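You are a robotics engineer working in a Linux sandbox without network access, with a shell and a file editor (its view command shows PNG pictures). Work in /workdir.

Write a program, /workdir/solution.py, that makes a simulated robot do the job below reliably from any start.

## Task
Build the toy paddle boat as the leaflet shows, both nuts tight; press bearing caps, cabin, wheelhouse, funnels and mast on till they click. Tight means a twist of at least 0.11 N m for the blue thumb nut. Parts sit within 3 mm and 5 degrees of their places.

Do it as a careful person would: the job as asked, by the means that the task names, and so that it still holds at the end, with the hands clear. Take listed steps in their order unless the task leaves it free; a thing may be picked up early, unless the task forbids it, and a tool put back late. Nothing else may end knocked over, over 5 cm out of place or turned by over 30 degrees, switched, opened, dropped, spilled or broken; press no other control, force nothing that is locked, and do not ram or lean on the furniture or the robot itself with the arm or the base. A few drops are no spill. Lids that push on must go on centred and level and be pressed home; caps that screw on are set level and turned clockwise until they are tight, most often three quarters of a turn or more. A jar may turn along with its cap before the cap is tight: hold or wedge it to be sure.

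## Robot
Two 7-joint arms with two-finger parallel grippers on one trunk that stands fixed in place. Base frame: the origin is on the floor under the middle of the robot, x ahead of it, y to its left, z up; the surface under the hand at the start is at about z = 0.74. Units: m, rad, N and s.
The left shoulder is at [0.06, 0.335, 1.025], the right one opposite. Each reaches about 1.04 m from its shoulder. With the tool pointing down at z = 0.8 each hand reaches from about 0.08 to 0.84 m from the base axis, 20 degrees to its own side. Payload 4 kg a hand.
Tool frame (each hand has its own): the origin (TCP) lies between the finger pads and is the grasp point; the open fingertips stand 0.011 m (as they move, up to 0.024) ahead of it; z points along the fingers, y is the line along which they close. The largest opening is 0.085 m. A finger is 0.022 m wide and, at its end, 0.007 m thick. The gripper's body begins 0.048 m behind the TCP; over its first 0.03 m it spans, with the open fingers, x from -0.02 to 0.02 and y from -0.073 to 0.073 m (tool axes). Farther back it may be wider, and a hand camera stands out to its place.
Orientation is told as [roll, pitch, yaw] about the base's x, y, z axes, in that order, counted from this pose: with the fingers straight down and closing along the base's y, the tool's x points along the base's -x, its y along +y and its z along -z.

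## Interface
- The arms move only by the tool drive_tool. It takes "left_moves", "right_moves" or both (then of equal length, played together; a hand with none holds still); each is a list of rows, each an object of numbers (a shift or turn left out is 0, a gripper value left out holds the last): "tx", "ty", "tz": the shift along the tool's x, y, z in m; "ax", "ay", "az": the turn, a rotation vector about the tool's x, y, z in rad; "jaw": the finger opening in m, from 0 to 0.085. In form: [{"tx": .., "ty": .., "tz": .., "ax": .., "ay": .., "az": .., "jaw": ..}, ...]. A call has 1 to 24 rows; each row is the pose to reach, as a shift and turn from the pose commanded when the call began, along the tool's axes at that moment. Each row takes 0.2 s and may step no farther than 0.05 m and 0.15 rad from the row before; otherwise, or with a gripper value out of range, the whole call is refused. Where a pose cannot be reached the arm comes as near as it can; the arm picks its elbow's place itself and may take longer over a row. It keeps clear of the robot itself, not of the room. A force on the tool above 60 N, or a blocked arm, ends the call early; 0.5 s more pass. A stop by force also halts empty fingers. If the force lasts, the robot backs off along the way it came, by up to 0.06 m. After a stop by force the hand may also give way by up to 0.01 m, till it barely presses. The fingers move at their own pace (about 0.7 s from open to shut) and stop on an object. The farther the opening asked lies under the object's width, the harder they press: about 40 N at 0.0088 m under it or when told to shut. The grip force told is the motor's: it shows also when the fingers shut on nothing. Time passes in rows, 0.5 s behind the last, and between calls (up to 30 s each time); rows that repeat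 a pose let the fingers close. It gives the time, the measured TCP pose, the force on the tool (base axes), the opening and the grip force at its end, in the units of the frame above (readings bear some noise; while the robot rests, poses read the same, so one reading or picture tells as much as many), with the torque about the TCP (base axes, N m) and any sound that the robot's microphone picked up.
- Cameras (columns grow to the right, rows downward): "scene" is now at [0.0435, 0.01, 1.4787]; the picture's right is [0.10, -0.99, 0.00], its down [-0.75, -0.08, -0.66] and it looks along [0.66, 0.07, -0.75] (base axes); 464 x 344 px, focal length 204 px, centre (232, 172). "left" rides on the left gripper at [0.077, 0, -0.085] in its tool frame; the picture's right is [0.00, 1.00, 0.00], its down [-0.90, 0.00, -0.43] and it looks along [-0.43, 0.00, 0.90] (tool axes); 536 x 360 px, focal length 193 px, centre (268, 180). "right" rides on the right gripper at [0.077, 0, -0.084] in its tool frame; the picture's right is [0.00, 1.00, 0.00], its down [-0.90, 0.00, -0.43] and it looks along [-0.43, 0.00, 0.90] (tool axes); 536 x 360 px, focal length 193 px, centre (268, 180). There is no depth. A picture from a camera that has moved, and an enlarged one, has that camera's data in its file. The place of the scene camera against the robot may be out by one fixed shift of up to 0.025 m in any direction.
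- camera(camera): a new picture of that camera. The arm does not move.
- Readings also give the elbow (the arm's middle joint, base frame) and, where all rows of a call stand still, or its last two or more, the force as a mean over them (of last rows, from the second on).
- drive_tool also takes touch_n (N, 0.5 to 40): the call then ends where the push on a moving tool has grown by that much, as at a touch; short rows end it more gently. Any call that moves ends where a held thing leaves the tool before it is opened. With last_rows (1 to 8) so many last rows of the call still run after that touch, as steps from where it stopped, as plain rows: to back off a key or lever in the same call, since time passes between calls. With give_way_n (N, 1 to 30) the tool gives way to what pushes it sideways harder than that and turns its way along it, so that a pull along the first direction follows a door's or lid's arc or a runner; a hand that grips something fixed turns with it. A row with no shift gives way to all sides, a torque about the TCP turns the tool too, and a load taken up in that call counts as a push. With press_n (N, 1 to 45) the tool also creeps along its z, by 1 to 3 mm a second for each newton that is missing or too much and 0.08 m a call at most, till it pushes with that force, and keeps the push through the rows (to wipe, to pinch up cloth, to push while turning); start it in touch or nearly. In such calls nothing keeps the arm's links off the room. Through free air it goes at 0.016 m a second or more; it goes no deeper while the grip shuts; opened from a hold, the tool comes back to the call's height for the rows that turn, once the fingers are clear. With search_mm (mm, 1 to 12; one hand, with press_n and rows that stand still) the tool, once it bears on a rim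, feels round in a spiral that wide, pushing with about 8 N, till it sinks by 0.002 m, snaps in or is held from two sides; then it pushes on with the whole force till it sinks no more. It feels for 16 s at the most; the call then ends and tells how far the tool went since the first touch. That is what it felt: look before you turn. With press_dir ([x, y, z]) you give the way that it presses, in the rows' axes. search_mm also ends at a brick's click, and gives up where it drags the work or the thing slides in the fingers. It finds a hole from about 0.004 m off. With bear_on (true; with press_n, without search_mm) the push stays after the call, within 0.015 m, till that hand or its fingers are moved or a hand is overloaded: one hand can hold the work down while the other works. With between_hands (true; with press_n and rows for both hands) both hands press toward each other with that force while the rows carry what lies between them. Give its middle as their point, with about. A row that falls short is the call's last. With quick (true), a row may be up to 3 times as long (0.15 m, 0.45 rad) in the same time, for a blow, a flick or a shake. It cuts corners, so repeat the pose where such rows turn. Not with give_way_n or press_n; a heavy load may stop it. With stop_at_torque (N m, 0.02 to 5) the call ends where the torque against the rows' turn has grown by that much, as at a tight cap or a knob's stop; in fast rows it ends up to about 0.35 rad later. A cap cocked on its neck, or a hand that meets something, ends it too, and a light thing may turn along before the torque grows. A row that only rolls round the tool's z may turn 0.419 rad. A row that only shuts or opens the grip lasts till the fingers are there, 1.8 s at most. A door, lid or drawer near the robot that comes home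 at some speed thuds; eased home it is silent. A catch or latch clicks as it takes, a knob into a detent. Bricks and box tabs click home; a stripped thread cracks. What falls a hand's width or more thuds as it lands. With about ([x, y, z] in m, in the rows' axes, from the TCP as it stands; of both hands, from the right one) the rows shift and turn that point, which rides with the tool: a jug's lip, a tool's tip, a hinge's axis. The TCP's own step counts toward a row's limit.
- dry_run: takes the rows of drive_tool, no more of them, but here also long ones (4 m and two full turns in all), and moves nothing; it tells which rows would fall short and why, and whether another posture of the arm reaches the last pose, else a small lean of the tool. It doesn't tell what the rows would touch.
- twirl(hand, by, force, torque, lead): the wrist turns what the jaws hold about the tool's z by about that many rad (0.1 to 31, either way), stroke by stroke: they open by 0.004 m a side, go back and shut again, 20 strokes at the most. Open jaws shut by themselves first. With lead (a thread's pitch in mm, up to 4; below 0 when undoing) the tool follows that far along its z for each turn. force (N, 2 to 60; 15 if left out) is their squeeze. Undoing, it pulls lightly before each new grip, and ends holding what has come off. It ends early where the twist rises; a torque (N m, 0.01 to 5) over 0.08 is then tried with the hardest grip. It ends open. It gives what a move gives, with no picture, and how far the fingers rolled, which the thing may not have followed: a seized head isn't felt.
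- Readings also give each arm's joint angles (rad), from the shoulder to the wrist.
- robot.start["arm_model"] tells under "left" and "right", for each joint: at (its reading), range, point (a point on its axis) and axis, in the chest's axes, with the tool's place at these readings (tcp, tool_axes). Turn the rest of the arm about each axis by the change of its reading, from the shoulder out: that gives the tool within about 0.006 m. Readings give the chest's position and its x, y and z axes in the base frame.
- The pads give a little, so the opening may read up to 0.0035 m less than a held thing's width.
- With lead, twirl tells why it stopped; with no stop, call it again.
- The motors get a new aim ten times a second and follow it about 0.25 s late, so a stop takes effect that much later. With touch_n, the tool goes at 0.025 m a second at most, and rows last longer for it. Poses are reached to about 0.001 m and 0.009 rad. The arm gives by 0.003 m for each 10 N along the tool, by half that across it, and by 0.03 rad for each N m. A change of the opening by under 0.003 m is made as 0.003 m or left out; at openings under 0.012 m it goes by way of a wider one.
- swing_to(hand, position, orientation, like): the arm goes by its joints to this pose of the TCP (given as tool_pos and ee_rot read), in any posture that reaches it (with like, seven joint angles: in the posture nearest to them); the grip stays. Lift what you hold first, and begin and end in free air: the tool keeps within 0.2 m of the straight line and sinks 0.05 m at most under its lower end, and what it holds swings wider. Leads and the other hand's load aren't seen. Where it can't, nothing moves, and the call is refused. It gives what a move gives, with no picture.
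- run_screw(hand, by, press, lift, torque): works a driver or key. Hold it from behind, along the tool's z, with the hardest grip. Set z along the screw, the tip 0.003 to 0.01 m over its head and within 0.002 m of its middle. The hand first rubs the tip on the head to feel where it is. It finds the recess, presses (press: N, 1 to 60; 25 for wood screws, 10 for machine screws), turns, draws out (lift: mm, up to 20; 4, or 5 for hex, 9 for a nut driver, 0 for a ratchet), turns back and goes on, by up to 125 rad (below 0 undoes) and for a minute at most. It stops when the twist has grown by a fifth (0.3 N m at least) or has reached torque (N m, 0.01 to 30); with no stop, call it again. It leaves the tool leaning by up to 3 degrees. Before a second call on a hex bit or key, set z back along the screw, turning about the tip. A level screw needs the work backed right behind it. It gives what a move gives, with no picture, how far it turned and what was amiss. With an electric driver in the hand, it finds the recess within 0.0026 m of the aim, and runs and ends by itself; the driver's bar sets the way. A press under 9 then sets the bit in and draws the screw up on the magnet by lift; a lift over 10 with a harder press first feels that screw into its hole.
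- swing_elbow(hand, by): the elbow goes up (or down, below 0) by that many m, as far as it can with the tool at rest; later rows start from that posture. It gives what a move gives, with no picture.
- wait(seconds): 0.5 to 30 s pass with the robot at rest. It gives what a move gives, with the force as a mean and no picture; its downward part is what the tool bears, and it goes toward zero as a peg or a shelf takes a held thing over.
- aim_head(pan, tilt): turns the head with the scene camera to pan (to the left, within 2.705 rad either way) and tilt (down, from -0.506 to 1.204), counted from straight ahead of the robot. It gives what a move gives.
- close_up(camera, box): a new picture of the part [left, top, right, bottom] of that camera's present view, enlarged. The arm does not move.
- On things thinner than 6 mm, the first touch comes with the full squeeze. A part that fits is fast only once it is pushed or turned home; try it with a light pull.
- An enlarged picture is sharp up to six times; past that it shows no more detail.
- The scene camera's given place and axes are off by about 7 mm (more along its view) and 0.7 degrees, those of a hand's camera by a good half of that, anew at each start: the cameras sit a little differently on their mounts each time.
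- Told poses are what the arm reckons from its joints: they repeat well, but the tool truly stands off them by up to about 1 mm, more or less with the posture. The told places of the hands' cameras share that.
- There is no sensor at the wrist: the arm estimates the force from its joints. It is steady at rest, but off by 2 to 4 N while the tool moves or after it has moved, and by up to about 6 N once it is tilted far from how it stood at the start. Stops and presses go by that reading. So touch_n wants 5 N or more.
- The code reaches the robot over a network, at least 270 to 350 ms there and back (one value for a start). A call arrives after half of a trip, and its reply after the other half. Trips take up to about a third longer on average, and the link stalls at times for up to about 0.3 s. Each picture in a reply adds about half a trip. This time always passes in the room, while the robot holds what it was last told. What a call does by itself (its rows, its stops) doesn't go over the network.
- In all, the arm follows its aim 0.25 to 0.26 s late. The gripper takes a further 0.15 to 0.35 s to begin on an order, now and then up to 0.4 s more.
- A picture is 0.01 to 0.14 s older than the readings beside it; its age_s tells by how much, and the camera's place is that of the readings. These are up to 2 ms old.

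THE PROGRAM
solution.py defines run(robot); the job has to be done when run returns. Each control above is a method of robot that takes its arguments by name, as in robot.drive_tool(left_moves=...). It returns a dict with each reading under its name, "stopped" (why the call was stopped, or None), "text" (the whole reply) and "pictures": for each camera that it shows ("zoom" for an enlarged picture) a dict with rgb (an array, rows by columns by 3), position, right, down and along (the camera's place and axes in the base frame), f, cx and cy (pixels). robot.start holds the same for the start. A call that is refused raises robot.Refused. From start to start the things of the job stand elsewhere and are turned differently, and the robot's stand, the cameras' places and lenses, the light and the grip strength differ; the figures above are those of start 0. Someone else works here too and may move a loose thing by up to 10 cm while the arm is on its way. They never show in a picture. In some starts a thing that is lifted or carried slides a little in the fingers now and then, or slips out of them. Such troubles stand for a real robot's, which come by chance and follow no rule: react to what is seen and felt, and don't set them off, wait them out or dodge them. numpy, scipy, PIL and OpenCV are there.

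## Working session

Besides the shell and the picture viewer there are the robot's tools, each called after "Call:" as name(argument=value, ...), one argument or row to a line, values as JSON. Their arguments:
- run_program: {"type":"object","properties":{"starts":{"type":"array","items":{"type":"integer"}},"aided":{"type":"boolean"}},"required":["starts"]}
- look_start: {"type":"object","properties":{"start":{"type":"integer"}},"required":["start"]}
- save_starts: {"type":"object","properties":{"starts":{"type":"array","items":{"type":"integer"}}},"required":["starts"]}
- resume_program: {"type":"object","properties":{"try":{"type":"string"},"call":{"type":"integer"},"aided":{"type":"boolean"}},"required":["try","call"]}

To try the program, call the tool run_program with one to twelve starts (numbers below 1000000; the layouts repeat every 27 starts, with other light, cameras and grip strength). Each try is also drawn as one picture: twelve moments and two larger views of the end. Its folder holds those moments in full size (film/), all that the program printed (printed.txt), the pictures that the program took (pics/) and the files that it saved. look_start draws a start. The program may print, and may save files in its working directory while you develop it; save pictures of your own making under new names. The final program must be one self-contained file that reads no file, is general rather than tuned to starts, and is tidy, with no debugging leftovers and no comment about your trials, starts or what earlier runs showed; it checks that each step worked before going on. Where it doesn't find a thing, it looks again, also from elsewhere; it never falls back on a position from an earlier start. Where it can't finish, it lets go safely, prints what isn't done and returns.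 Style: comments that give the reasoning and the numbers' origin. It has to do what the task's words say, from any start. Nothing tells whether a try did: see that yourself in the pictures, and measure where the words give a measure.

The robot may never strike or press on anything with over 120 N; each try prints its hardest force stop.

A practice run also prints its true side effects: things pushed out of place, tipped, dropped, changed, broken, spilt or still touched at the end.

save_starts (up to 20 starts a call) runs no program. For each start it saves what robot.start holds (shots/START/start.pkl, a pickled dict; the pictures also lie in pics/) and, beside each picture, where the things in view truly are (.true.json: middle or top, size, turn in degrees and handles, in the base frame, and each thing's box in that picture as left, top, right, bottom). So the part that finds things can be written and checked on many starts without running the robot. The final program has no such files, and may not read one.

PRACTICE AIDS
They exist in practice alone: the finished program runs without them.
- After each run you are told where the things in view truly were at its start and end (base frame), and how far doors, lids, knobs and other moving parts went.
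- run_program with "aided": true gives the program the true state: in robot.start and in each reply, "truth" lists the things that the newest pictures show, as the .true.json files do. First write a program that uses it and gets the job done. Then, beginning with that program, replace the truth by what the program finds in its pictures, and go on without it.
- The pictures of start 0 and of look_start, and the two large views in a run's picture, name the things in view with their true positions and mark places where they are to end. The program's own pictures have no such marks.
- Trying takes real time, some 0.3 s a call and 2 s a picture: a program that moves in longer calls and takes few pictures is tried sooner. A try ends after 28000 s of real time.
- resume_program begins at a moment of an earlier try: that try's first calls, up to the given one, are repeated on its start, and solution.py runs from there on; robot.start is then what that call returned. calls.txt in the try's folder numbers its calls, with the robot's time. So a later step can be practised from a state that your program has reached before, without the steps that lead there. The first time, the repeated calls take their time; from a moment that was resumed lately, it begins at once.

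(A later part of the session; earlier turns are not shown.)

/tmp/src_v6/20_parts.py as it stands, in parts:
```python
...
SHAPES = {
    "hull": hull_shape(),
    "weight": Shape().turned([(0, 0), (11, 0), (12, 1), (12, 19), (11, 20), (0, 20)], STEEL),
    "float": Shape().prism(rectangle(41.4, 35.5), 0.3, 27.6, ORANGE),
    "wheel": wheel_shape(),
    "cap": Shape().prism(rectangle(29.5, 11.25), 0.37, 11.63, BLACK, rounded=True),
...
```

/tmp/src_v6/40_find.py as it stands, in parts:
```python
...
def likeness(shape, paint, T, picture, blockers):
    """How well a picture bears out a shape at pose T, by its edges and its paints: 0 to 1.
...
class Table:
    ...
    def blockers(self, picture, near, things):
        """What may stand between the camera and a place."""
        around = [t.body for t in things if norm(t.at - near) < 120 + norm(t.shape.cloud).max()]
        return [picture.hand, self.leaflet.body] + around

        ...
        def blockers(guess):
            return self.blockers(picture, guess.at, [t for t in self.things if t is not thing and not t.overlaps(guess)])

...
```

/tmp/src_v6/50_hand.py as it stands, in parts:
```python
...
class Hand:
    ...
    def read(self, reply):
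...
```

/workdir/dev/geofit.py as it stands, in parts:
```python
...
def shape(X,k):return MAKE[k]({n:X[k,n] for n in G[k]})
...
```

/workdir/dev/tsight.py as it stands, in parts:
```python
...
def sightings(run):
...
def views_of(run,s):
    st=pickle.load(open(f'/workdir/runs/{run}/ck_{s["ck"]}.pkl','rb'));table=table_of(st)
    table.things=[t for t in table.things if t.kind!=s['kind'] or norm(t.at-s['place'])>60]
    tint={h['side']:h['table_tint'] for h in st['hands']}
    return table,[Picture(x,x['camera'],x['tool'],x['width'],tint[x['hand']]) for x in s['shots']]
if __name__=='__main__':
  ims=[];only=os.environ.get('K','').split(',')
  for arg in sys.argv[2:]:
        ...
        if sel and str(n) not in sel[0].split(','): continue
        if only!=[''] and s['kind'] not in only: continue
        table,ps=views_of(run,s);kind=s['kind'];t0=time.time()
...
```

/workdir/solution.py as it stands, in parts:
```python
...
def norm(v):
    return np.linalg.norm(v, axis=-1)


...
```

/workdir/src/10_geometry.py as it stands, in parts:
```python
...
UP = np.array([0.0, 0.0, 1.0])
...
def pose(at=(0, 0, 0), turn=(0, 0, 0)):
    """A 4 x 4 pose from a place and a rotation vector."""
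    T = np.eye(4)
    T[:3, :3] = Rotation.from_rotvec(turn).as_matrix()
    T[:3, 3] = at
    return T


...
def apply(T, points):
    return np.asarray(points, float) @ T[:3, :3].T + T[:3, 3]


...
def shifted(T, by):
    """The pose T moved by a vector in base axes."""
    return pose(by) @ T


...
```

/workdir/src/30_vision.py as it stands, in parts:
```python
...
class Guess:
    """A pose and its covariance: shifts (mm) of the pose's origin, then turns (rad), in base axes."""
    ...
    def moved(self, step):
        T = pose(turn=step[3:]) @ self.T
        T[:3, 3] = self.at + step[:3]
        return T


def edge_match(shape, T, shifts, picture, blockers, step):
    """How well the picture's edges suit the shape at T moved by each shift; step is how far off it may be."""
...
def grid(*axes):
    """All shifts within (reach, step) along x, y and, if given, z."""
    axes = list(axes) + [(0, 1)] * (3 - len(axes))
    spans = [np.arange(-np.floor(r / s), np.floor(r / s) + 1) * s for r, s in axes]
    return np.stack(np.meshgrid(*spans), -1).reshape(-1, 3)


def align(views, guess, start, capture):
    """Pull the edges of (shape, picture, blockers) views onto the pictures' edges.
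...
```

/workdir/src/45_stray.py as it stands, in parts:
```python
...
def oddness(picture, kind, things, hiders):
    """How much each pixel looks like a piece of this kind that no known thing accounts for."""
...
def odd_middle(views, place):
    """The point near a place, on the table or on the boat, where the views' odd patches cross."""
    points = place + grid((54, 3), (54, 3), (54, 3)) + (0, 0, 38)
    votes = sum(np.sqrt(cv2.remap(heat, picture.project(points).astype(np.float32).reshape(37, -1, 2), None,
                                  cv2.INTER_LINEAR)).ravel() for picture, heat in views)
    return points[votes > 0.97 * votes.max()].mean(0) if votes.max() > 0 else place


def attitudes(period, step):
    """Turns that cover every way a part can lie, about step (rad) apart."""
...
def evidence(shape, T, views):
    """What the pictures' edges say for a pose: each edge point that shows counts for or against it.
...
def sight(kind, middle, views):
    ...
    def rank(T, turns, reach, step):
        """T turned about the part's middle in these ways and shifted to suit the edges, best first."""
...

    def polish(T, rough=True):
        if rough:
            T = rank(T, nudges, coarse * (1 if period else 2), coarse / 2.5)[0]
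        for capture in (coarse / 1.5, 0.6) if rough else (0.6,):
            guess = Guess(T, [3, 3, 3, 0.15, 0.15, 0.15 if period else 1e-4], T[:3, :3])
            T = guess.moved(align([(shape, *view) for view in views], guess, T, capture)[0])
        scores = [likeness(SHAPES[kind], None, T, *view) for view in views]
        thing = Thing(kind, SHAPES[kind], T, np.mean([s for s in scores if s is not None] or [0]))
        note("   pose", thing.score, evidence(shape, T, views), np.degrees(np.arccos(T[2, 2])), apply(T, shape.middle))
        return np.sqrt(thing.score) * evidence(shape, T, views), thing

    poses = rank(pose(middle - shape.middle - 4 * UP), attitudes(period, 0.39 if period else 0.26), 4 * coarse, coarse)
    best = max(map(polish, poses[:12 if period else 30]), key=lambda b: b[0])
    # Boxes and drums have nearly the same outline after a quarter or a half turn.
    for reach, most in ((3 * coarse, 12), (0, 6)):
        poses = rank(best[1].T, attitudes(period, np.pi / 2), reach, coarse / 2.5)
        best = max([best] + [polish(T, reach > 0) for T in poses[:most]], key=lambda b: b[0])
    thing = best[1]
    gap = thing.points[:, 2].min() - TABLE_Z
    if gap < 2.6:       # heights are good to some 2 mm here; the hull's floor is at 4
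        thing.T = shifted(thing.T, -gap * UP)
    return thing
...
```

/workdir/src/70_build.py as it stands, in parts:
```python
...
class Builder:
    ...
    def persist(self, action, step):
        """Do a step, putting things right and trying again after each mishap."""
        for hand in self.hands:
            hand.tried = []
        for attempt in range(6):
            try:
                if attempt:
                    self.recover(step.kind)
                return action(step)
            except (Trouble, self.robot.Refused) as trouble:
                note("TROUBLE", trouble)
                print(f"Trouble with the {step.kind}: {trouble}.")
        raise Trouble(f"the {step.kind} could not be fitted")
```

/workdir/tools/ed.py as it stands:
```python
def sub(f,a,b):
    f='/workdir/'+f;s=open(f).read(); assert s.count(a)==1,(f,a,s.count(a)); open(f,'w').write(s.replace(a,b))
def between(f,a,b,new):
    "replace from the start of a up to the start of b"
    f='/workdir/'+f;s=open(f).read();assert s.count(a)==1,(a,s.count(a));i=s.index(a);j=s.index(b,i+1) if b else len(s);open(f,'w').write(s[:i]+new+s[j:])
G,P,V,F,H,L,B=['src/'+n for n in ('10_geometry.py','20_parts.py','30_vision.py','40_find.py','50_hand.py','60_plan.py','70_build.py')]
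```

View /workdir/view/a.png

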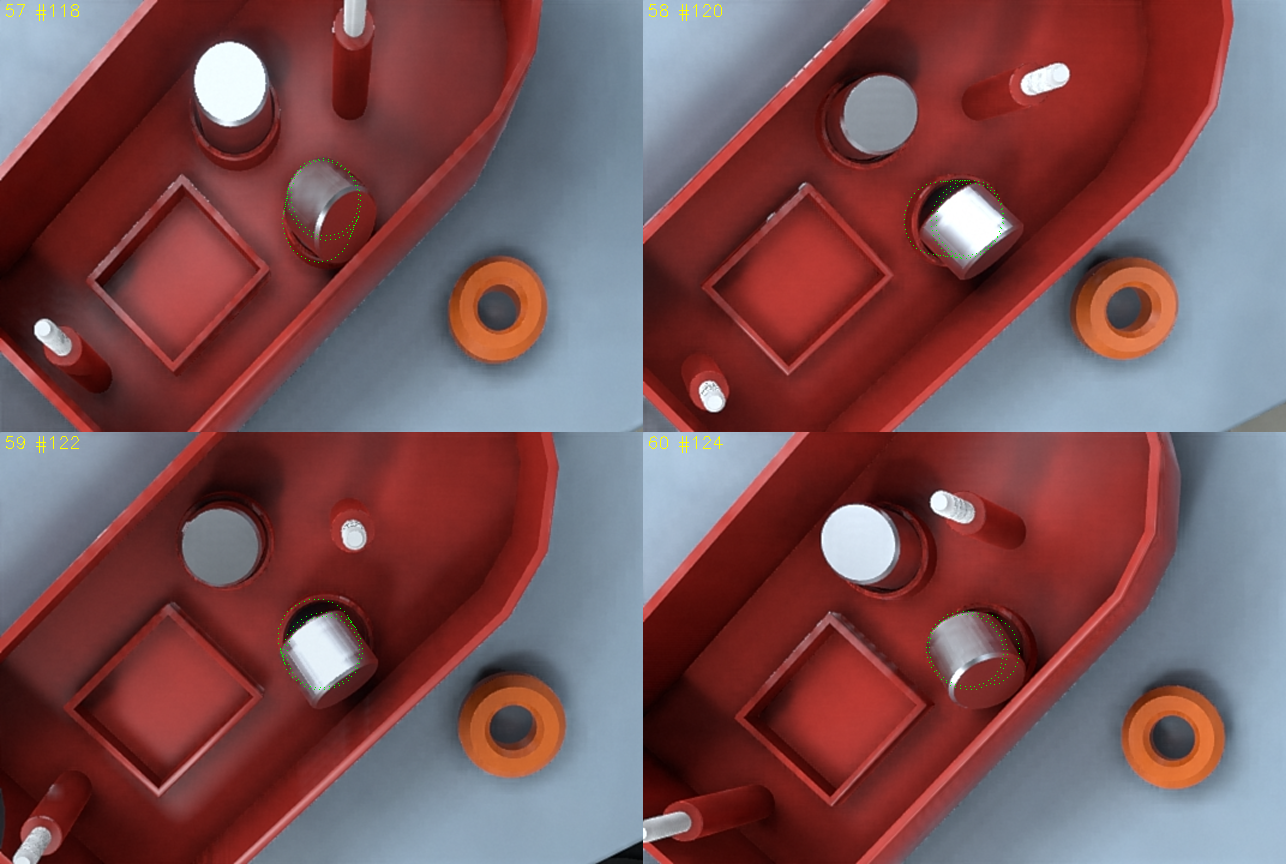

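```bash
cd /workdir; export OMP_NUM_THREADS=1; cat > /tmp/w1.py <<'E'
import sys;sys.argv=['x']
exec(open('/workdir/dev/tsight.py').read().split("if __name__")[0])
run='026_start108'
for s in sightings(run)[:2]:
    table,ps=views_of(run,s);kind='weight';shape=SHAPES[kind]
    heats=[(p,oddness(p,kind,table.things,[p.hand,table.leaflet.body])) for p in ps]
    mid=odd_middle(heats,s['place']);views=[(p,table.blockers(p,mid,table.things)) for p in ps];print(mid)
    T=pose(mid-shape.middle-4*UP);rows=[]
    for R in attitudes(0,.26):
        P,shifts=T@pose(shape.middle)@R@pose(-shape.middle),grid(*[(10,2.5)]*3)
        sc=sum(edge_match(shape,P,shifts,p,[],2.5) for p,_ in views);rows.append((sc.max(),P[:3,2],apply(P,shape.middle)+shifts[sc.argmax()],shifted(P,shifts[sc.argmax()])))
    rows.sort(key=lambda r:-r[0])
    for i,r in enumerate(rows):
        if i<3 or (abs(r[1][2])>.4 and abs(r[1][2])<.7 and i<110): 
            g=Guess(r[3],[3,3,3,.15,.15,1e-4],r[3][:3,:3]);P=g.moved(align([(shape,*v) for v in views],g,g.T,1.7)[0])
            print(i,round(r[0],2),r[1],r[2],'->',P[:3,2],apply(P,shape.middle),round(evidence(shape,P,views)),[round(likeness(shape,None,P,*v) or 0,2) for v in views])
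E
python3 /tmp/w1.py
```

```text
[637.66  23.74 763.15]
0 2.33 [-0.43  0.25 -0.87] [632.66  23.74 754.15] -> [-0.51  0.23 -0.83] [633.06  23.11 755.44] 49 [np.float64(0.05), np.float32(0.28), np.float32(0.4), np.float64(0.18)]
1 2.3 [-0.13  0.22 -0.97] [635.16  23.74 751.65] -> [-0.09  0.25 -0.96] [635.97  23.56 752.19] 34 [np.float64(0.07), np.float32(0.39), np.float32(0.44), np.float64(0.15)]
2 2.29 [-0.5   0.   -0.87] [632.66  23.74 754.15] -> [-0.51 -0.08 -0.86] [633.24  23.24 756.14] 47 [np.float64(0.08), np.float32(0.33), np.float32(0.33), np.float64(0.12)]
37 2.02 [ 0.83  0.26 -0.5 ] [632.66  21.24 756.65] -> [ 0.86  0.16 -0.48] [632.72  22.26 758.55] 191 [np.float64(0.16), np.float32(0.4), np.float32(0.46), np.float64(0.24)]
39 2.01 [-0.86 -0.13  0.5 ] [632.66  21.24 759.15] -> [-0.86 -0.16  0.48] [632.71  22.26 758.56] 197 [np.float64(0.16), np.float32(0.4), np.float32(0.46), np.float64(0.26)]
49 1.96 [ 0.87  0.   -0.5 ] [632.66  21.24 756.65] -> [ 0.86  0.16 -0.48] [632.71  22.27 758.51] 190 [np.float64(0.16), np.float32(0.39), np.float32(0.45), np.float64(0.26)]
54 1.89 [-0.78 -0.38  0.5 ] [632.66  23.74 756.65] -> [-0.86 -0.16  0.48] [632.67  22.3  758.46] 197 [np.float64(0.16), np.float32(0.42), np.float32(0.47), np.float64(0.26)]
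55 1.87 [-0.63 -0.59 -0.5 ] [630.16  18.74 754.15] -> [-0.61 -0.51 -0.61] [630.51  19.49 752.97] 6 [np.float64(0.04), np.float32(0.29), np.float32(0.33), np.float64(0.01)]
58 1.84 [0.54 0.68 0.5 ] [630.16  18.74 754.15] -> [0.55 0.6  0.58] [630.69  19.4  752.29] 11 [np.float64(0.03), np.float32(0.28), np.float32(0.29), np.float64(0.02)]
59 1.83 [0.72 0.49 0.5 ] [627.66  18.74 751.65] -> [0.68 0.47 0.56] [628.53  19.03 751.09] 2 [np.float64(0.02), np.float32(0.34), np.float32(0.27), np.float64(0.0)]
73 1.79 [-0.86  0.13  0.5 ] [632.66  21.24 759.15] -> [-0.86 -0.16  0.48] [632.72  22.26 758.5 ] 191 [np.float64(0.16), np.float32(0.39), np.float32(0.47), np.float64(0.23)]
74 1.78 [ 0.72  0.49 -0.5 ] [632.66  23.74 756.65] -> [ 0.83  0.27 -0.49] [632.51  22.73 757.64] 100 [np.float64(0.1), np.float32(0.37), np.float32(0.4), np.float64(0.18)]
75 1.78 [-0.19 -0.84 -0.5 ] [635.16  18.74 764.15] -> [-0.24 -0.85 -0.47] [633.83  18.56 763.66] -18 [np.float64(0.03), np.float32(0.35), np.float64(0.18), np.float64(0.15)]
80 1.77 [-0.78 -0.38 -0.5 ] [627.66  18.74 754.15] -> [-0.78 -0.33 -0.54] [627.99  19.43 753.55] 2 [np.float64(0.0), np.float32(0.29), np.float64(0.2), np.float64(0.0)]
84 1.76 [0.06 0.86 0.5 ] [635.16  21.24 764.15] -> [0.07 0.88 0.47] [633.77  21.46 762.8 ] 0 [np.float64(0.06), np.float32(0.21), np.float32(0.27), np.float64(0.17)]
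85 1.74 [-0.43 -0.75 -0.5 ] [630.16  16.24 751.65] -> [-0.43 -0.66 -0.62] [630.62  17.48 749.58] -8 [np.float64(0.02), np.float32(0.31), np.float64(0.33), np.float64(0.0)]
91 1.73 [ 0.06 -0.86 -0.5 ] [635.16  21.24 761.65] -> [ 0.01 -0.87 -0.49] [633.29  21.68 760.81] 31 [np.float64(0.07), np.float32(0.19), np.float32(0.23), np.float64(0.1)]
92 1.73 [-0.86  0.13 -0.5 ] [627.66  23.74 754.15] -> [-0.87  0.05 -0.49] [627.18  23.34 752.14] 8 [np.float64(0.0), np.float64(0.25), np.float32(0.28), np.float64(0.03)]
96 1.72 [0.32 0.81 0.5 ] [632.66  18.74 764.15] -> [0.31 0.82 0.48] [633.01  18.35 763.43] -6 [np.float64(0.03), np.float64(0.3), np.float32(0.17), np.float64(0.11)]
98 1.71 [0.87 0.   0.5 ] [627.66  23.74 751.65] -> [ 0.87 -0.    0.5 ] [626.97  23.32 751.18] 12 [np.float64(0.0), np.float64(0.24), np.float32(0.27), np.float64(0.03)]
103 1.68 [ 0.83 -0.26  0.5 ] [627.66  23.74 754.15] -> [ 0.82 -0.16  0.54] [627.98  22.84 754.7 ] 7 [np.float64(0.0), np.float32(0.25), np.float32(0.24), np.float64(0.06)]
106 1.67 [0.83 0.26 0.5 ] [627.66  21.24 751.65] -> [0.82 0.28 0.5 ] [627.59  21.47 751.93] 1 [np.float64(0.0), np.float32(0.21), np.float32(0.2), np.float64(0.0)]
108 1.67 [-0.86 -0.13 -0.5 ] [627.66  21.24 751.65] -> [-0.86 -0.06 -0.5 ] [627.57  22.27 751.65] 0 [np.float64(0.0), np.float32(0.23), np.float32(0.27), np.float64(0.0)]
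109 1.66 [-0.19  0.84 -0.5 ] [635.16  23.74 761.65] -> [-0.26  0.85 -0.46] [633.22  23.99 761.96] 4 [np.float64(0.05), np.float32(0.38), np.float32(0.21), np.float64(0.1)]
[636.47  24.77 762.67]
0 2.23 [-0.25 -0.43 -0.87] [633.97  19.77 756.17] -> [-0.36 -0.45 -0.81] [633.72  20.47 757.03] 30 [np.float64(0.06), np.float32(0.35), np.float32(0.33), np.float64(0.06)]
1 2.21 [-0.13  0.22 -0.97] [633.97  24.77 748.67] -> [ 0.    0.19 -0.98] [635.78  23.72 751.13] 19 [np.float64(0.06), np.float32(0.32), np.float32(0.32), np.float64(0.07)]
2 2.18 [0.25 0.43 0.87] [633.97  19.77 756.17] -> [0.36 0.45 0.81] [633.77  20.45 756.91] 31 [np.float64(0.06), np.float32(0.32), np.float32(0.33), np.float64(0.06)]
6 2.14 [ 0.72  0.49 -0.5 ] [631.47  22.27 756.17] -> [ 0.73  0.42 -0.54] [632.39  21.13 758.47] 237 [np.float64(0.17), np.float32(0.61), np.float64(0.5), np.float64(0.11)]
16 2.06 [-0.63 -0.59  0.5 ] [631.47  22.27 756.17] -> [-0.73 -0.42  0.54] [632.39  21.13 758.47] 237 [np.float64(0.17), np.float32(0.59), np.float32(0.53), np.float64(0.13)]
33 1.98 [-0.78 -0.38  0.5 ] [631.47  22.27 756.17] -> [-0.73 -0.42  0.54] [632.39  21.12 758.47] 241 [np.float64(0.16), np.float32(0.59), np.float64(0.49), np.float64(0.13)]
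39 1.96 [ 0.83  0.26 -0.5 ] [633.97  19.77 758.67] -> [ 0.73  0.42 -0.54] [632.39  21.13 758.48] 236 [np.float64(0.17), np.float32(0.59), np.float32(0.53), np.float64(0.13)]
51 1.86 [ 0.54  0.68 -0.5 ] [631.47  22.27 756.17] -> [ 0.72  0.43 -0.54] [632.35  21.14 758.41] 240 [np.float64(0.16), np.float32(0.61), np.float32(0.53), np.float64(0.12)]
55 1.84 [-0.86 -0.13  0.5 ] [633.97  19.77 758.67] -> [-0.73 -0.42  0.54] [632.4   21.12 758.47] 239 [np.float64(0.17), np.float32(0.62), np.float64(0.51), np.float64(0.12)]
58 1.83 [ 0.06 -0.86 -0.5 ] [633.97  19.77 758.67] -> [ 0.03 -0.86 -0.51] [633.88  20.57 757.92] 28 [np.float64(0.09), np.float32(0.22), np.float32(0.34), np.float64(0.04)]
63 1.77 [-0.86  0.13 -0.5 ] [628.97  22.27 756.17] -> [-0.82  0.06 -0.57] [629.51  21.51 755.51] 0 [np.float64(0.01), np.float32(0.35), np.float32(0.32), np.float64(0.03)]
65 1.76 [-0.19  0.84  0.5 ] [633.97  19.77 761.17] -> [-0.18  0.85  0.49] [633.48  20.37 760.7 ] 12 [np.float64(0.08), np.float32(0.18), np.float64(0.27), np.float64(0.07)]
66 1.76 [0.06 0.86 0.5 ] [633.97  19.77 758.67] -> [0.02 0.83 0.56] [634.01  20.41 756.74] 40 [np.float64(0.1), np.float32(0.27), np.float32(0.24), np.float64(0.04)]
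69 1.74 [0.87 0.   0.5 ] [628.97  22.27 756.17] -> [0.79 0.03 0.61] [629.87  21.31 755.53] 4 [np.float64(0.01), np.float32(0.35), np.float64(0.37), np.float64(0.02)]
75 1.73 [-0.78  0.38 -0.5 ] [631.47  22.27 761.17] -> [-0.78  0.37 -0.5 ] [631.23  22.29 760.53] 2 [np.float64(0.1), np.float32(0.21), np.float64(0.27), np.float64(0.04)]
77 1.72 [-0.86 -0.13 -0.5 ] [628.97  19.77 756.17] -> [-0.83 -0.11 -0.54] [628.8   20.33 756.19] 20 [np.float64(0.01), np.float32(0.33), np.float64(0.28), np.float64(0.01)]
78 1.72 [0.32 0.81 0.5 ] [631.47  17.27 756.17] -> [0.38 0.76 0.53] [631.    18.24 756.34] 12 [np.float64(0.04), np.float32(0.3), np.float64(0.21), np.float64(0.01)]
80 1.71 [ 0.32 -0.81 -0.5 ] [631.47  22.27 753.67] -> [ 0.31 -0.84 -0.45] [630.85  21.48 754.71] 40 [np.float64(0.02), np.float32(0.3), np.float32(0.32), np.float64(0.03)]
84 1.7 [-0.43 -0.75 -0.5 ] [631.47  17.27 756.17] -> [-0.43 -0.69 -0.58] [631.07  18.63 755.94] 18 [np.float64(0.04), np.float32(0.3), np.float32(0.27), np.float64(0.01)]
86 1.7 [-0.63 -0.59 -0.5 ] [628.97  17.27 756.17] -> [-0.63 -0.59 -0.5 ] [628.61  17.73 756.14] 13 [np.float64(0.01), np.float32(0.31), np.float64(0.17), np.float64(0.0)]
88 1.69 [ 0.83 -0.26  0.5 ] [628.97  22.27 756.17] -> [ 0.83 -0.1   0.54] [629.29  21.55 755.09] -8 [np.float64(0.01), np.float32(0.34), np.float64(0.28), np.float64(0.02)]
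90 1.69 [0.83 0.26 0.5 ] [626.47  19.77 753.67] -> [0.85 0.27 0.45] [626.73  19.42 754.34] -6 [np.float64(0.0), np.float32(0.17), np.float64(0.17), np.float64(0.0)]
91 1.69 [-0.78 -0.38 -0.5 ] [626.47  17.27 758.67] -> [-0.86 -0.42 -0.3 ] [625.    17.19 758.95] 17 [np.float64(0.0), np.float64(0.14), np.float64(0.09), 0]
92 1.69 [-0.19 -0.84 -0.5 ] [633.97  17.27 756.17] -> [-0.26 -0.81 -0.52] [632.62  18.53 757.58] -2 [np.float64(0.04), np.float32(0.3), np.float64(0.26), np.float64(0.03)]
97 1.68 [0.72 0.49 0.5 ] [628.97  17.27 753.67] -> [0.73 0.49 0.47] [628.54  17.32 753.34] 5 [np.float64(0.0), np.float32(0.24), np.float64(0.13), np.float64(0.0)]
99 1.66 [0.54 0.68 0.5 ] [628.97  17.27 756.17] -> [0.58 0.65 0.49] [628.55  17.77 756.07] 15 [np.float64(0.02), np.float64(0.29), np.float64(0.14), np.float64(0.0)]
101 1.66 [-0.43  0.75  0.5 ] [631.47  22.27 753.67] -> [-0.36  0.82  0.45] [630.6   21.41 754.62] 48 [np.float64(0.02), np.float32(0.28), np.float64(0.28), np.float64(0.02)]
```

```bash
cd /workdir; export OMP_NUM_THREADS=1; cp src/45_stray.py /tmp/stray_old.py; python3 - <<'E'
exec(open('tools/ed.py').read())
S='src/45_stray.py'
between(S,'    def polish(T, rough=True):','        scores = [likeness','''    def snap(T, capture):
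        guess = Guess(T, [3, 3, 3, 0.15, 0.15, 0.15 if period else 1e-4], T[:3, :3])
        return guess.moved(align([(shape, *view) for view in views], guess, T, capture)[0])

    def polish(T, rough=True):
        if rough:
            T = snap(rank(T, nudges, coarse * (1 if period else 2), coarse / 2.5)[0], coarse / 1.5)
        T = snap(T, 0.6)
''')
sub(S,'''    best = max(map(polish, poses[:12 if period else 30]), key=lambda b: b[0])
''','''    # Other things' edges mislead the coarse ranking, so many of its poses get a second opinion.
    second = sorted((snap(T, coarse / 1.5) for T in poses[:120]), key=lambda T: -evidence(shape, T, views))
    best = max(map(polish, poses[:10] + second[:8]), key=lambda b: b[0])
''')
sub(B,'for attempt in range(6):','for attempt in range(8):')
E
(python3 dev/tsight.py c1 026_start108 026_start122 025_start81 025_start84 025_start85 025_start87 025_start88 > /tmp/c1.txt 2>&1 &  python3 dev/tsight.py c2 025_start89 025_start91 025_start93 025_start95 025_start96 025_start99 > /tmp/c2.txt 2>&1; wait); cat /tmp/c1.txt /tmp/c2.txt | cut -c10-
```

```text
Still running in the background as job /tmp/bash_jobs.1000/928340824de4 (pid 6786).
```

```bash
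sleep 240; cat /tmp/c1.txt /tmp/c2.txt | cut -c10-; cat /tmp/bash_jobs.1000/928340824de4/rc
```

```text
108 0 weight was 0.28 [ 0.14  0.02 -0.99] [637.  23. 751.] now 0.32 [-0.87  0.11  0.48] [633.  22. 759.] ev 197 low 3.8 25s
108 1 weight was 0.37 [ 0.84  0.04 -0.54] [632.  21. 759.] now 0.36 [-0.83 -0.16 -0.54] [632.  21. 758.] ev 239 low 3.5 24s
108 2 weight was 0.40 [-0.   -0.01 -1.  ] [ 714. -292.  750.] now 0.06 [0.16 0.1  0.98] [ 742. -259.  766.] ev 79 low 14.3 25s
122 0 weight was 0.37 [ 0.01  0.   -1.  ] [634. 222. 750.] now 0.37 [ 0.01  0.01 -1.  ] [634. 222. 750.] ev 171 low 0.0 20s
122 1 funnel was 0.37 [ 0.01  0.   -1.  ] [ 661. -105.  759.] now 0.37 [ 0.01  0.   -1.  ] [ 661. -105.  759.] ev 251 low 0.0 22s
122 2 funnel was 0.59 [-1.    0.04  0.06] [602. 280. 750.] now 0.59 [-1.   -0.    0.06] [602. 280. 750.] ev 241 low 0.0 22s
122 3 funnel was 0.56 [0. 0. 1.] [ 600. -180.  759.] now 0.56 [ 0. -0.  1.] [ 600. -180.  759.] ev 289 low 0.0 25s
81 0 float was 0.53 [-0.93  0.01 -0.38] [667.  53. 772.] now 0.52 [-0.93  0.01 -0.38] [667.  53. 772.] ev 322 low 7.9 38s
81 1 float was 0.52 [-0.92  0.01 -0.38] [667.  53. 772.] now 0.52 [-0.92  0.01 -0.38] [667.  53. 772.] ev 332 low 7.5 35s
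81 2 float was 0.52 [-0.92  0.01 -0.39] [667.  53. 773.] now 0.52 [-0.92  0.01 -0.39] [667.  53. 773.] ev 335 low 8.2 38s
81 3 float was 0.54 [-0.93  0.   -0.37] [667.  53. 772.] now 0.54 [-0.93  0.   -0.37] [667.  53. 772.] ev 343 low 7.9 38s
81 4 float was 0.52 [-0.92  0.01 -0.39] [667.  53. 773.] now 0.52 [-0.92  0.01 -0.39] [667.  53. 773.] ev 341 low 8.1 42s
81 5 wheel was 0.55 [-0.33 -0.   -0.94] [617. 166. 770.] now 0.53 [-0.86  0.   -0.5 ] [617. 166. 770.] ev 461 low 3.5 51s
81 6 wheel was 0.56 [-0.38 -0.   -0.92] [539. 280. 767.] now 0.57 [ 0.69 -0.   -0.72] [539. 280. 767.] ev 482 low 0.0 51s
81 7 cap was 0.00 [0.67 0.12 0.73] [544. 115. 834.] now 0.00 [0.08 0.22 0.97] [581. 133. 769.] ev -6 low 21.1 34s
81 8 cap was 0.07 [0.32 0.93 0.18] [533.  94. 827.] now 0.00 [-0.63  0.14  0.76] [545.  77. 833.] ev -22 low 78.2 37s
81 9 cap was 0.01 [-0.9   0.22  0.37] [506. 241. 770.] now 0.00 [0.01 0.22 0.98] [516. 296. 747.] ev -42 low 0.0 37s
81 10 cap was 0.10 [-0.89  0.41  0.22] [ 548. -147.  850.] now 0.00 [-0.94 -0.01 -0.34] [ 572. -227.  843.] ev -15 low 86.9 17s
81 11 cap was 0.03 [-0.12 -0.87  0.47] [507. 185. 749.] now 0.00 [0.01 0.52 0.85] [515. 231. 748.] ev -32 low 0.0 36s
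81 12 cap was 0.00 [-0.11 -0.18  0.98] [578. 163. 751.] now 0.00 [-0.09 -0.13  0.99] [579. 163. 750.] ev -13 low 2.7 23s
81 13 cap was 0.01 [-0.9   0.17  0.41] [506. 235. 773.] now 0.00 [0.01 1.   0.02] [516. 287. 749.] ev -11 low 3.6 36s
81 14 cap was 0.09 [-0.57 -0.24  0.78] [536.   7. 840.] now 0.02 [-0.77  0.05  0.64] [580. -34. 755.] ev -6 low 0.0 28s
81 15 cap was 0.01 [-0.    0.94  0.33] [ 516. -138.  747.] now 0.00 [0.11 0.64 0.76] [ 565. -139.  806.] ev -39 low 56.5 35s
81 16 cap was 0.23 [ 0.91  0.35 -0.22] [ 548. -151.  860.] now 0.00 [-0.94  0.32  0.08] [ 574. -224.  824.] ev -20 low 67.7 18s
81 17 cap was 0.00 [-0.98 -0.07 -0.19] [ 520. -159.  791.] now 0.00 [-0.87  0.48  0.08] [ 573. -221.  807.] ev -25 low 51.4 22s
81 18 cap was 0.10 [0.25 0.95 0.19] [537.   5. 842.] now 0.00 [0.64 0.73 0.22] [574. -25. 755.] ev 21 low 0.0 24s
81 19 cap was 0.01 [-0.16  0.93  0.33] [ 516. -139.  749.] now 0.00 [0.47 0.63 0.62] [ 556. -130.  823.] ev -25 low 69.1 30s
81 20 cap was 0.00 [-0.91  0.18  0.37] [512. 245. 756.] now 0.00 [-0.01  1.    0.01] [517. 296. 746.] ev -8 low 0.0 31s
81 21 cap was 0.02 [0.02 0.22 0.97] [511. 158. 781.] now 0.00 [ 0.2  -0.23  0.95] [574. 155. 753.] ev -11 low 3.5 17s
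81 22 cap was 0.00 [-0.64  0.75  0.15] [537.   9. 806.] now 0.00 [-0.41  0.75  0.52] [583.  34. 789.] ev -14 low 35.8 26s
81 23 cap was 0.06 [-0.56 -0.24  0.79] [536.   7. 840.] now 0.00 [ 0.96  0.28 -0.02] [575. -26. 756.] ev 17 low 0.0 25s
81 24 cap was 0.01 [0.89 0.28 0.36] [ 509. -154.  768.] now 0.00 [0.53 0.64 0.56] [ 555. -127.  828.] ev -32 low 74.0 31s
81 25 cap was 0.00 [ 1.   -0.07 -0.07] [516. 246. 755.] now 0.00 [-0.37 -0.16  0.92] [517. 268. 751.] ev -51 low 0.0 31s
81 26 cap was 0.22 [ 0.93  0.28 -0.22] [ 548. -154.  861.] now 0.00 [-0.95  0.31  0.05] [ 573. -226.  830.] ev -19 low 74.0 18s
81 27 cap was 0.00 [-0.6   0.16  0.78] [540. -51. 799.] now 0.00 [0.51 0.12 0.85] [570. -22. 753.] ev -8 low 0.0 22s
81 28 cap was 0.12 [ 0.9   0.38 -0.22] [ 545. -156.  847.] now 0.00 [-0.94  0.33  0.04] [ 574. -224.  826.] ev -23 low 69.7 17s
81 29 cap was 0.02 [0.01 0.21 0.98] [ 520. -212.  823.] now 0.00 [-0.26  0.18  0.95] [ 542. -201.  799.] ev -36 low 49.3 33s
81 30 cap was 0.05 [-0.05 -0.01  1.  ] [517. 202. 746.] now 0.00 [-0.25  0.22  0.94] [517. 255. 750.] ev -46 low 0.0 32s
81 31 cap was 0.00 [-0.99  0.06 -0.1 ] [518. 161. 756.] now 0.00 [-0.01  0.17  0.98] [516. 222. 747.] ev -9 low 0.0 32s
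81 32 cap was 0.05 [-0.09  0.22  0.97] [523. 136. 769.] now 0.00 [0.13 0.09 0.99] [581. 160. 754.] ev -3 low 5.6 21s
81 33 cap was 0.04 [-0.57 -0.24  0.79] [536.   8. 840.] now 0.01 [-0.74  0.66 -0.15] [569. -13. 759.] ev 10 low 3.7 23s
81 34 cap was 0.09 [-0.89  0.4   0.22] [ 548. -158.  847.] now 0.00 [-0.94  0.34  0.03] [ 572. -228.  835.] ev -17 low 78.9 18s
81 35 cap was 0.03 [-0.08  0.04  1.  ] [ 521. -212.  822.] now 0.00 [0.81 0.19 0.56] [ 543. -199.  802.] ev -26 low 46.4 33s
81 36 cap was 0.00 [-0.99  0.04 -0.09] [517. 182. 755.] now 0.00 [-0.02  0.01  1.  ] [516. 247. 746.] ev -45 low 0.0 31s
81 37 cap was 0.06 [-0.01  0.98  0.21] [529. 136. 799.] now 0.00 [-1.    0.03  0.01] [576. 180. 760.] ev -22 low 4.9 31s
81 38 cap was 0.00 [-0.73  0.65  0.19] [536.  22. 803.] now 0.00 [-0.17  0.22  0.96] [572. -12. 749.] ev -14 low 0.0 25s
81 39 deck was 0.59 [-0.  0.  1.] [ 870. -263.  747.] now 0.59 [-0.  0.  1.] [ 870. -263.  747.] ev 1557 low 0.0 91s
 (most recent call last):
workdir/dev/tsight.py", line 33, in <module>
,s in enumerate(sightings(run)):
                ~~~~~~~~~^^^^^
workdir/dev/tsight.py", line 11, in sightings
n(f'/workdir/runs/{run}/log.txt').read().split('\n');S=pickle.load(open(f'/workdir/runs/{run}/shots.pkl','rb'))
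                                                                   ~~~~^^^^^^^^^^^^^^^^^^^^^^^^^^^^^^^^^^^^^^^
undError: [Errno 2] No such file or directory: '/workdir/runs/025_start89/shots.pkl'cat: /tmp/bash_jobs.1000/928340824de4/rc: No such file or directory
```

```bash
cd /workdir; export OMP_NUM_THREADS=1; kill -- -$(cat /tmp/bash_jobs.1000/928340824de4/pid); sed -i "s/        if only!=\[''\] and s\['kind'\] not in only: continue/&\n        if s['score']<float(os.environ.get('MIN',0)) or (n and os.environ.get('MIN') and norm(s['at']-prev)<3): continue\n        prev=s['at']/; s/^  ims=\[\];only/  prev=0;ims=[];only/" dev/tsight.py; ls runs/025*/shots.pkl; (MIN=.14 timeout 570 python3 dev/tsight.py c1 025_start84 025_start85 025_start88 > /tmp/c1.txt 2>&1 &  MIN=.14 timeout 570 python3 dev/tsight.py c2 025_start95 025_start96 > /tmp/c2.txt 2>&1; wait); cat /tmp/c1.txt /tmp/c2.txt | cut -c10-
```

```text
runs/025_start81/shots.pkl
runs/025_start84/shots.pkl
runs/025_start85/shots.pkl
runs/025_start87/shots.pkl
runs/025_start88/shots.pkl
runs/025_start95/shots.pkl
runs/025_start96/shots.pkl
84 0 weight was 0.44 [-1.  0.  0.] [557.   6. 752.] now 0.44 [-1. -0. -0.] [557.   6. 752.] ev 205 low 0.0 23s
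84 1 weight was 0.37 [ 0.    0.01 -1.  ] [ 598. -240.  750.] now 0.36 [-0.    0.01 -1.  ] [ 598. -240.  750.] ev 185 low 0.0 27s
84 2 float was 0.58 [-1. -0.  0.] [633. 261. 761.] now 0.58 [-1. -0.  0.] [633. 261. 761.] ev 379 low 0.0 42s
84 3 float was 0.62 [ 0. -0. -1.] [584. 220. 754.] now 0.62 [ 0. -0. -1.] [584. 220. 754.] ev 282 low 0.0 43s
84 4 deck was 0.58 [-0.  0.  1.] [728. -47. 747.] now 0.59 [-0. -0.  1.] [728. -47. 747.] ev 1835 low 0.0 99s
84 5 funnel was 0.59 [-1.   -0.03  0.03] [610. 261. 750.] now 0.59 [-1.   -0.03  0.03] [610. 261. 750.] ev 278 low 0.0 24s
84 6 funnel was 0.61 [-0. -0.  1.] [ 582. -140.  759.] now 0.61 [-0. -0.  1.] [ 582. -140.  759.] ev 291 low 0.0 25s
85 0 cap was 0.32 [ 0.01  1.   -0.06] [781. 296. 746.] now 0.41 [ 0.01  1.   -0.05] [781. 296. 746.] ev 89 low 0.0 34s
85 2 cap was 0.43 [ 0.    1.   -0.04] [580. -81. 746.] now 0.53 [ 0.    1.   -0.04] [580. -81. 746.] ev 161 low 0.0 34s
85 4 deck was 0.56 [ 0.   -0.01  1.  ] [549. 130. 748.] now 0.56 [ 0.   -0.01  1.  ] [549. 130. 748.] ev 1695 low 0.0 92s
85 5 purple sailor was 0.54 [0.01 0.01 1.  ] [646.  14. 799.] now 0.55 [0.   0.01 1.  ] [646.  14. 799.] ev 145 low 41.4 28s
85 6 purple sailor was 0.51 [-0.01  0.01  1.  ] [580. 200. 758.] now 0.51 [-0.   -0.01  1.  ] [580. 200. 758.] ev 118 low 0.0 24s
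95 0 cap was 0.43 [-0.01  1.   -0.02] [688. 314. 746.] now 0.44 [ 0.    0.97 -0.25] [687. 314. 747.] ev 75 low 0.0 40s
95 1 cap was 0.38 [0.02 1.   0.04] [579. 260. 746.] now 0.50 [0.02 1.   0.04] [579. 260. 746.] ev 121 low 0.0 38s
95 7 purple sailor was 0.39 [-1.   -0.02 -0.03] [ 674. -109.  749.] now 0.38 [-1.   -0.03 -0.05] [ 674. -109.  749.] ev 170 low 0.0 27s
95 23 ring was 0.59 [-0.  0.  1.] [ 578. -121.  745.] now 0.59 [-0.  0.  1.] [ 578. -121.  745.] ev 500 low 0.0 33s
95 28 cabin was 0.46 [-0.    0.32  0.95] [649.  58. 810.] now 0.46 [-0.    0.32  0.95] [649.  58. 810.] ev 687 low 41.9 76s
95 29 cabin was 0.50 [-0.01 -0.23  0.97] [612. 304. 767.] now 0.50 [-0.01 -0.23  0.97] [612. 304. 767.] ev 757 low 0.0 82s
95 30 cabin was 0.51 [0. 0. 1.] [614. 298. 762.] now 0.51 [0. 0. 1.] [614. 298. 762.] ev 694 low 0.0 78s
95 31 funnel was 0.60 [-0.   -0.01  1.  ] [ 653. -176.  759.] now 0.60 [-0.   -0.01  1.  ] [ 653. -176.  759.] ev 260 low 0.0 25s
95 35 funnel was 0.56 [-1.   -0.04  0.04] [562. 125. 750.] now 0.56 [-1.   -0.04  0.04] [562. 125. 750.] ev 225 low 0.0 24s
95 36 funnel was 0.56 [-1.   -0.03  0.04] [ 579. -145.  750.] now 0.56 [-1.    0.    0.03] [ 579. -145.  750.] ev 268 low 0.0 24s
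95 37 funnel was 0.54 [-0.   -0.01  1.  ] [ 583. -141.  759.] now 0.54 [0.   0.01 1.  ] [ 583. -141.  759.] ev 253 low 0.0 25s
96 0 float was 0.64 [0. 1. 0.] [569.  97. 758.] now 0.64 [-0.  1. -0.] [569.  97. 758.] ev 398 low 0.0 41s
96 1 float was 0.58 [-0.    1.    0.01] [586. 380. 758.] now 0.58 [ 0.    1.   -0.01] [586. 380. 758.] ev 231 low 0.0 41s
```

```bash
cd /workdir; cat > tools/resn.py <<'E'
# resn.py exp.py RUN:CALL ... : development build that holds several checkpoints
import sys,glob,base64,pickle
s=''.join(open(f).read() for f in sorted(glob.glob('/workdir/src/[0-9]*.py'))+[sys.argv[1],'/workdir/dev/harness.py'])
st=[]
for a in sys.argv[2:]:
    run,call=a.split(':');raw=open(f'/workdir/runs/{run}/ck_{call}.pkl','rb').read()
    t=[float(l.split()[1]) for l in open(f'/workdir/runs/{run}/calls.txt') if l.split()[0]==call][0]
    st.append((t,[h['T'][:3,3].tolist() for h in pickle.loads(raw)['hands']],int(call),base64.b64encode(raw).decode()))
s+='''
STATES=%r
_run2=run
def run(robot):
    global STATE,BASE
    s=robot.start
    _,_,BASE,STATE=min(STATES,key=lambda x:abs(x[0]-s['time_s'])+norm(np.array([s['left_tool_pos'],s['right_tool_pos']])*1000-x[1]).sum())
    _run2(robot)
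'''%st
open('/workdir/solution.py','w').write(s);compile(s,'s','exec')
E
for a in 81:98 81:434 88:196 88:711 95:128 95:682 95:193 96:103 96:380 84:161; do r=${a%:*}; c=${a#*:}; grep -h "checkpoint.* call $c\$" runs/025_start$r/log.txt; ls runs/025_start$r/calls.txt; done; python3 tools/resn.py dev/inject.py 025_start81:{98,434} 025_start88:{196,711} 025_start95:{128,682,193} 025_start96:{103,380} 025_start84:161
```

```text
== checkpoint recover float call 98
runs/025_start81/calls.txt
== checkpoint recover cap call 434
runs/025_start81/calls.txt
== checkpoint recover cap call 196
runs/025_start88/calls.txt
== checkpoint recover funnel call 711
runs/025_start88/calls.txt
== checkpoint recover cap call 128
runs/025_start95/calls.txt
== checkpoint recover purple sailor call 682
runs/025_start95/calls.txt
== checkpoint recover cap call 193
runs/025_start95/calls.txt
== checkpoint recover float call 103
runs/025_start96/calls.txt
== checkpoint recover cap call 380
runs/025_start96/calls.txt
== checkpoint recover float call 161
runs/025_start84/calls.txt
```

Call:
resume_program(
  try="025_start81",
  call=98,
)

```text
start 81: the program ran to its end; ended at 518 s after 125 calls; force stops 0; side effects: none; picture: runs/027_start81/film.png
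truly, at the start (base frame, m): red boat hull middle [0.728, 0.087, 0.767], turned -74.0 degrees; steel ballast weight middle [0.59, 0.256, 0.75], turned -108.0 degrees; steel ballast weight middle [0.573, 0.33, 0.75], turned -107.0 degrees; orange float block middle [0.675, 0.458, 0.754], turned -58.0 degrees; yellow paddle wheel middle [0.668, 0.304, 0.766], turned -80.0 degrees; cream deck middle [0.87, -0.263, 0.747], turned -92.0 degrees; green sailor middle [0.626, -0.219, 0.758], turned -110.0 degrees; purple sailor middle [0.586, -0.188, 0.758], turned -70.0 degrees; orange life ring middle [0.582, -0.018, 0.745], turned -80.0 degrees; black bearing cap middle [0.649, 0.394, 0.746], turned -65.0 degrees; black bearing cap middle [0.704, 0.387, 0.746], turned -87.0 degrees; blue thumb nut middle [0.723, -0.087, 0.749], turned -63.0 degrees; blue thumb nut middle [0.689, -0.226, 0.749], turned -72.0 degrees; white cabin middle [0.798, 0.317, 0.761], turned -76.0 degrees; blue wheelhouse middle [0.789, 0.444, 0.757], turned -106.0 degrees; red funnel middle [0.767, -0.162, 0.759], turned -72.0 degrees
truly, at the end (base frame, m): red boat hull middle [0.648, 0.057, 0.767], turned -74.0 degrees; steel ballast weight middle [0.636, 0.02, 0.754], turned -92.0 degrees; steel ballast weight middle [0.678, 0.032, 0.754], turned -76.0 degrees; orange float block middle [0.643, 0.075, 0.758], turned 106.0 degrees; yellow paddle wheel middle [0.668, 0.304, 0.766], turned -80.0 degrees; cream deck middle [0.87, -0.263, 0.747], turned -92.0 degrees; green sailor middle [0.626, -0.219, 0.758], turned -110.0 degrees; purple sailor middle [0.586, -0.188, 0.758], turned -70.0 degrees; orange life ring middle [0.582, -0.018, 0.745], turned -80.0 degrees; black bearing cap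 middle [0.649, 0.394, 0.746], turned -65.0 degrees; black bearing cap middle [0.704, 0.387, 0.746], turned -87.0 degrees; blue thumb nut middle [0.723, -0.087, 0.749], turned -63.0 degrees; blue thumb nut middle [0.689, -0.226, 0.749], turned -72.0 degrees; white cabin middle [0.798, 0.317, 0.761], turned -76.0 degrees; blue wheelhouse middle [0.789, 0.444, 0.757], turned -106.0 degrees; red funnel middle [0.767, -0.162, 0.759], turned -72.0 degrees
Trouble with the float: the fingers did not close on the float.
```

Call:
resume_program(
  try="025_start88",
  call=196,
)

```text
start 88: the program ran to its end; ended at 601 s after 35 calls; force stops 0; side effects: none; picture: runs/028_start88/film.png
truly, at the start (base frame, m): red boat hull middle [0.744, 0.059, 0.767], turned -82.0 degrees; steel ballast weight middle [0.561, 0.22, 0.75], turned -60.0 degrees; steel ballast weight middle [0.567, 0.315, 0.75], turned -57.0 degrees; orange float block middle [0.615, 0.44, 0.754], turned -109.0 degrees; yellow paddle wheel middle [0.683, 0.258, 0.766], turned -76.0 degrees; cream deck middle [0.819, -0.26, 0.747], turned -87.0 degrees; green sailor middle [0.697, -0.197, 0.758], turned -87.0 degrees; purple sailor middle [0.61, -0.179, 0.758], turned -100.0 degrees; orange life ring middle [0.637, -0.078, 0.745], turned -103.0 degrees; black bearing cap middle [0.722, 0.434, 0.746], turned -84.0 degrees; black bearing cap middle [0.644, 0.336, 0.746], turned -88.0 degrees; blue thumb nut middle [0.605, -0.007, 0.749], turned -57.0 degrees; blue thumb nut middle [0.585, -0.082, 0.749], turned -87.0 degrees; white cabin middle [0.794, 0.3, 0.761], turned -72.0 degrees; blue wheelhouse middle [0.848, 0.399, 0.757], turned -74.0 degrees; red funnel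 middle [0.694, -0.248, 0.759], turned -97.0 degrees
truly, at the end (base frame, m): red boat hull middle [0.7, -0.009, 0.767], turned -73.0 degrees; steel ballast weight middle [0.731, -0.033, 0.754], turned -57.0 degrees; steel ballast weight middle [0.689, -0.046, 0.754], turned -40.0 degrees; orange float block middle [0.695, 0.008, 0.758], turned 107.0 degrees; yellow paddle wheel middle [0.667, 0.1, 0.771], turned -73.0 degrees; cream deck middle [0.819, -0.26, 0.747], turned -87.0 degrees; green sailor middle [0.697, -0.197, 0.758], turned -87.0 degrees; purple sailor middle [0.61, -0.179, 0.758], turned -100.0 degrees; orange life ring middle [0.637, -0.078, 0.745], turned -103.0 degrees; black bearing cap middle [0.722, 0.434, 0.746], turned -84.0 degrees; black bearing cap middle [0.671, 0.253, 0.746], turned -83.0 degrees; blue thumb nut middle [0.605, -0.007, 0.749], turned -57.0 degrees; blue thumb nut middle [0.585, -0.082, 0.749], turned -87.0 degrees; white cabin middle [0.794, 0.3, 0.761], turned -72.0 degrees; blue wheelhouse middle [0.848, 0.399, 0.757], turned -74.0 degrees; red funnel middle [0.694, -0.248, 0.759], turned -97.0 degrees
```

Call:
resume_program(
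  try="025_start95",
  call=193,
)

```text
start 95: the program ran to its end; ended at 647 s after 94 calls; force stops 0; side effects: none; picture: runs/029_start95/film.png
truly, at the start (base frame, m): red boat hull middle [0.669, 0.053, 0.767], turned -90.0 degrees; steel ballast weight middle [0.628, 0.245, 0.75], turned -89.0 degrees; steel ballast weight middle [0.569, 0.334, 0.75], turned -101.0 degrees; orange float block middle [0.637, 0.316, 0.754], turned -89.0 degrees; yellow paddle wheel middle [0.725, 0.248, 0.766], turned -86.0 degrees; cream deck middle [0.799, -0.215, 0.747], turned -78.0 degrees; green sailor middle [0.574, -0.066, 0.758], turned -50.0 degrees; purple sailor middle [0.62, -0.282, 0.758], turned -55.0 degrees; orange life ring middle [0.578, -0.121, 0.745], turned -116.0 degrees; black bearing cap middle [0.646, 0.417, 0.746], turned -116.0 degrees; black bearing cap middle [0.713, 0.415, 0.746], turned -55.0 degrees; blue thumb nut middle [0.691, -0.227, 0.749], turned -98.0 degrees; white cabin middle [0.815, 0.26, 0.761], turned -77.0 degrees; blue wheelhouse middle [0.87, 0.363, 0.757], turned -79.0 degrees; red funnel middle [0.653, -0.176, 0.759], turned -54.0 degrees; red funnel middle [0.656, -0.354, 0.759], turned -101.0 degrees
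truly, at the end (base frame, m): red boat hull middle [0.669, 0.053, 0.767], turned -90.0 degrees; steel ballast weight middle [0.647, 0.021, 0.754], turned -89.0 degrees; steel ballast weight middle [0.691, 0.021, 0.754], turned -85.0 degrees; orange float block middle [0.669, 0.071, 0.758], turned -90.0 degrees; yellow paddle wheel middle [0.669, 0.166, 0.771], turned -90.0 degrees; cream deck middle [0.799, -0.215, 0.747], turned -78.0 degrees; green sailor middle [0.574, -0.066, 0.758], turned -50.0 degrees; purple sailor middle [0.62, -0.282, 0.758], turned -55.0 degrees; orange life ring middle [0.578, -0.121, 0.745], turned -116.0 degrees; black bearing cap middle [0.704, 0.167, 0.784], turned -90.0 degrees; black bearing cap middle [0.597, -0.219, 0.746], turned -90.0 degrees; blue thumb nut middle [0.746, -0.07, 0.749], turned -100.0 degrees; blue thumb nut middle [0.691, -0.227, 0.749], turned -98.0 degrees; white cabin middle [0.815, 0.26, 0.761], turned -77.0 degrees; blue wheelhouse middle [0.87, 0.363, 0.757], turned -79.0 degrees; red funnel middle [0.653, -0.176, 0.759], turned -54.0 degrees
```

Call:
resume_program(
  try="025_start96",
  call=103,
)

```text
start 96: the program ran to its end; ended at 471 s after 101 calls; force stops 0; side effects: none; picture: runs/030_start96/film.png
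truly, at the start (base frame, m): red boat hull middle [0.701, 0.085, 0.767], turned -95.0 degrees; steel ballast weight middle [0.568, 0.27, 0.75], turned -106.0 degrees; steel ballast weight middle [0.591, 0.323, 0.75], turned -124.0 degrees; orange float block middle [0.615, 0.392, 0.754], turned -46.0 degrees; yellow paddle wheel middle [0.673, 0.28, 0.766], turned -83.0 degrees; cream deck middle [0.792, -0.184, 0.747], turned -92.0 degrees; green sailor middle [0.666, -0.146, 0.758], turned -79.0 degrees; purple sailor middle [0.64, -0.243, 0.758], turned -55.0 degrees; orange life ring middle [0.597, -0.054, 0.745], turned -106.0 degrees; black bearing cap middle [0.684, 0.36, 0.746], turned -102.0 degrees; black bearing cap middle [0.757, 0.271, 0.746], turned -57.0 degrees; blue thumb nut middle [0.654, -0.092, 0.749], turned -64.0 degrees; blue thumb nut middle [0.568, -0.182, 0.749], turned -65.0 degrees; white cabin middle [0.82, 0.314, 0.761], turned -80.0 degrees; blue wheelhouse middle [0.748, 0.462, 0.757], turned -114.0 degrees; red funnel middle [0.652, -0.294, 0.759], turned -121.0 degrees
truly, at the end (base frame, m): red boat hull middle [0.663, 0.102, 0.767], turned -121.0 degrees; steel ballast weight middle [0.628, 0.086, 0.754], turned -148.0 degrees; steel ballast weight middle [0.665, 0.063, 0.754], turned -140.0 degrees; orange float block middle [0.673, 0.117, 0.758], turned -122.0 degrees; yellow paddle wheel middle [0.673, 0.28, 0.766], turned -83.0 degrees; cream deck middle [0.792, -0.184, 0.747], turned -92.0 degrees; green sailor middle [0.666, -0.146, 0.758], turned -79.0 degrees; purple sailor middle [0.64, -0.243, 0.758], turned -55.0 degrees; orange life ring middle [0.597, -0.054, 0.745], turned -106.0 degrees; black bearing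 cap middle [0.684, 0.36, 0.746], turned -102.0 degrees; black bearing cap middle [0.757, 0.271, 0.746], turned -57.0 degrees; blue thumb nut middle [0.654, -0.092, 0.749], turned -64.0 degrees; blue thumb nut middle [0.568, -0.182, 0.749], turned -65.0 degrees; white cabin middle [0.82, 0.314, 0.761], turned -80.0 degrees; blue wheelhouse middle [0.748, 0.462, 0.757], turned -114.0 degrees; red funnel middle [0.652, -0.294, 0.759], turned -121.0 degrees
```

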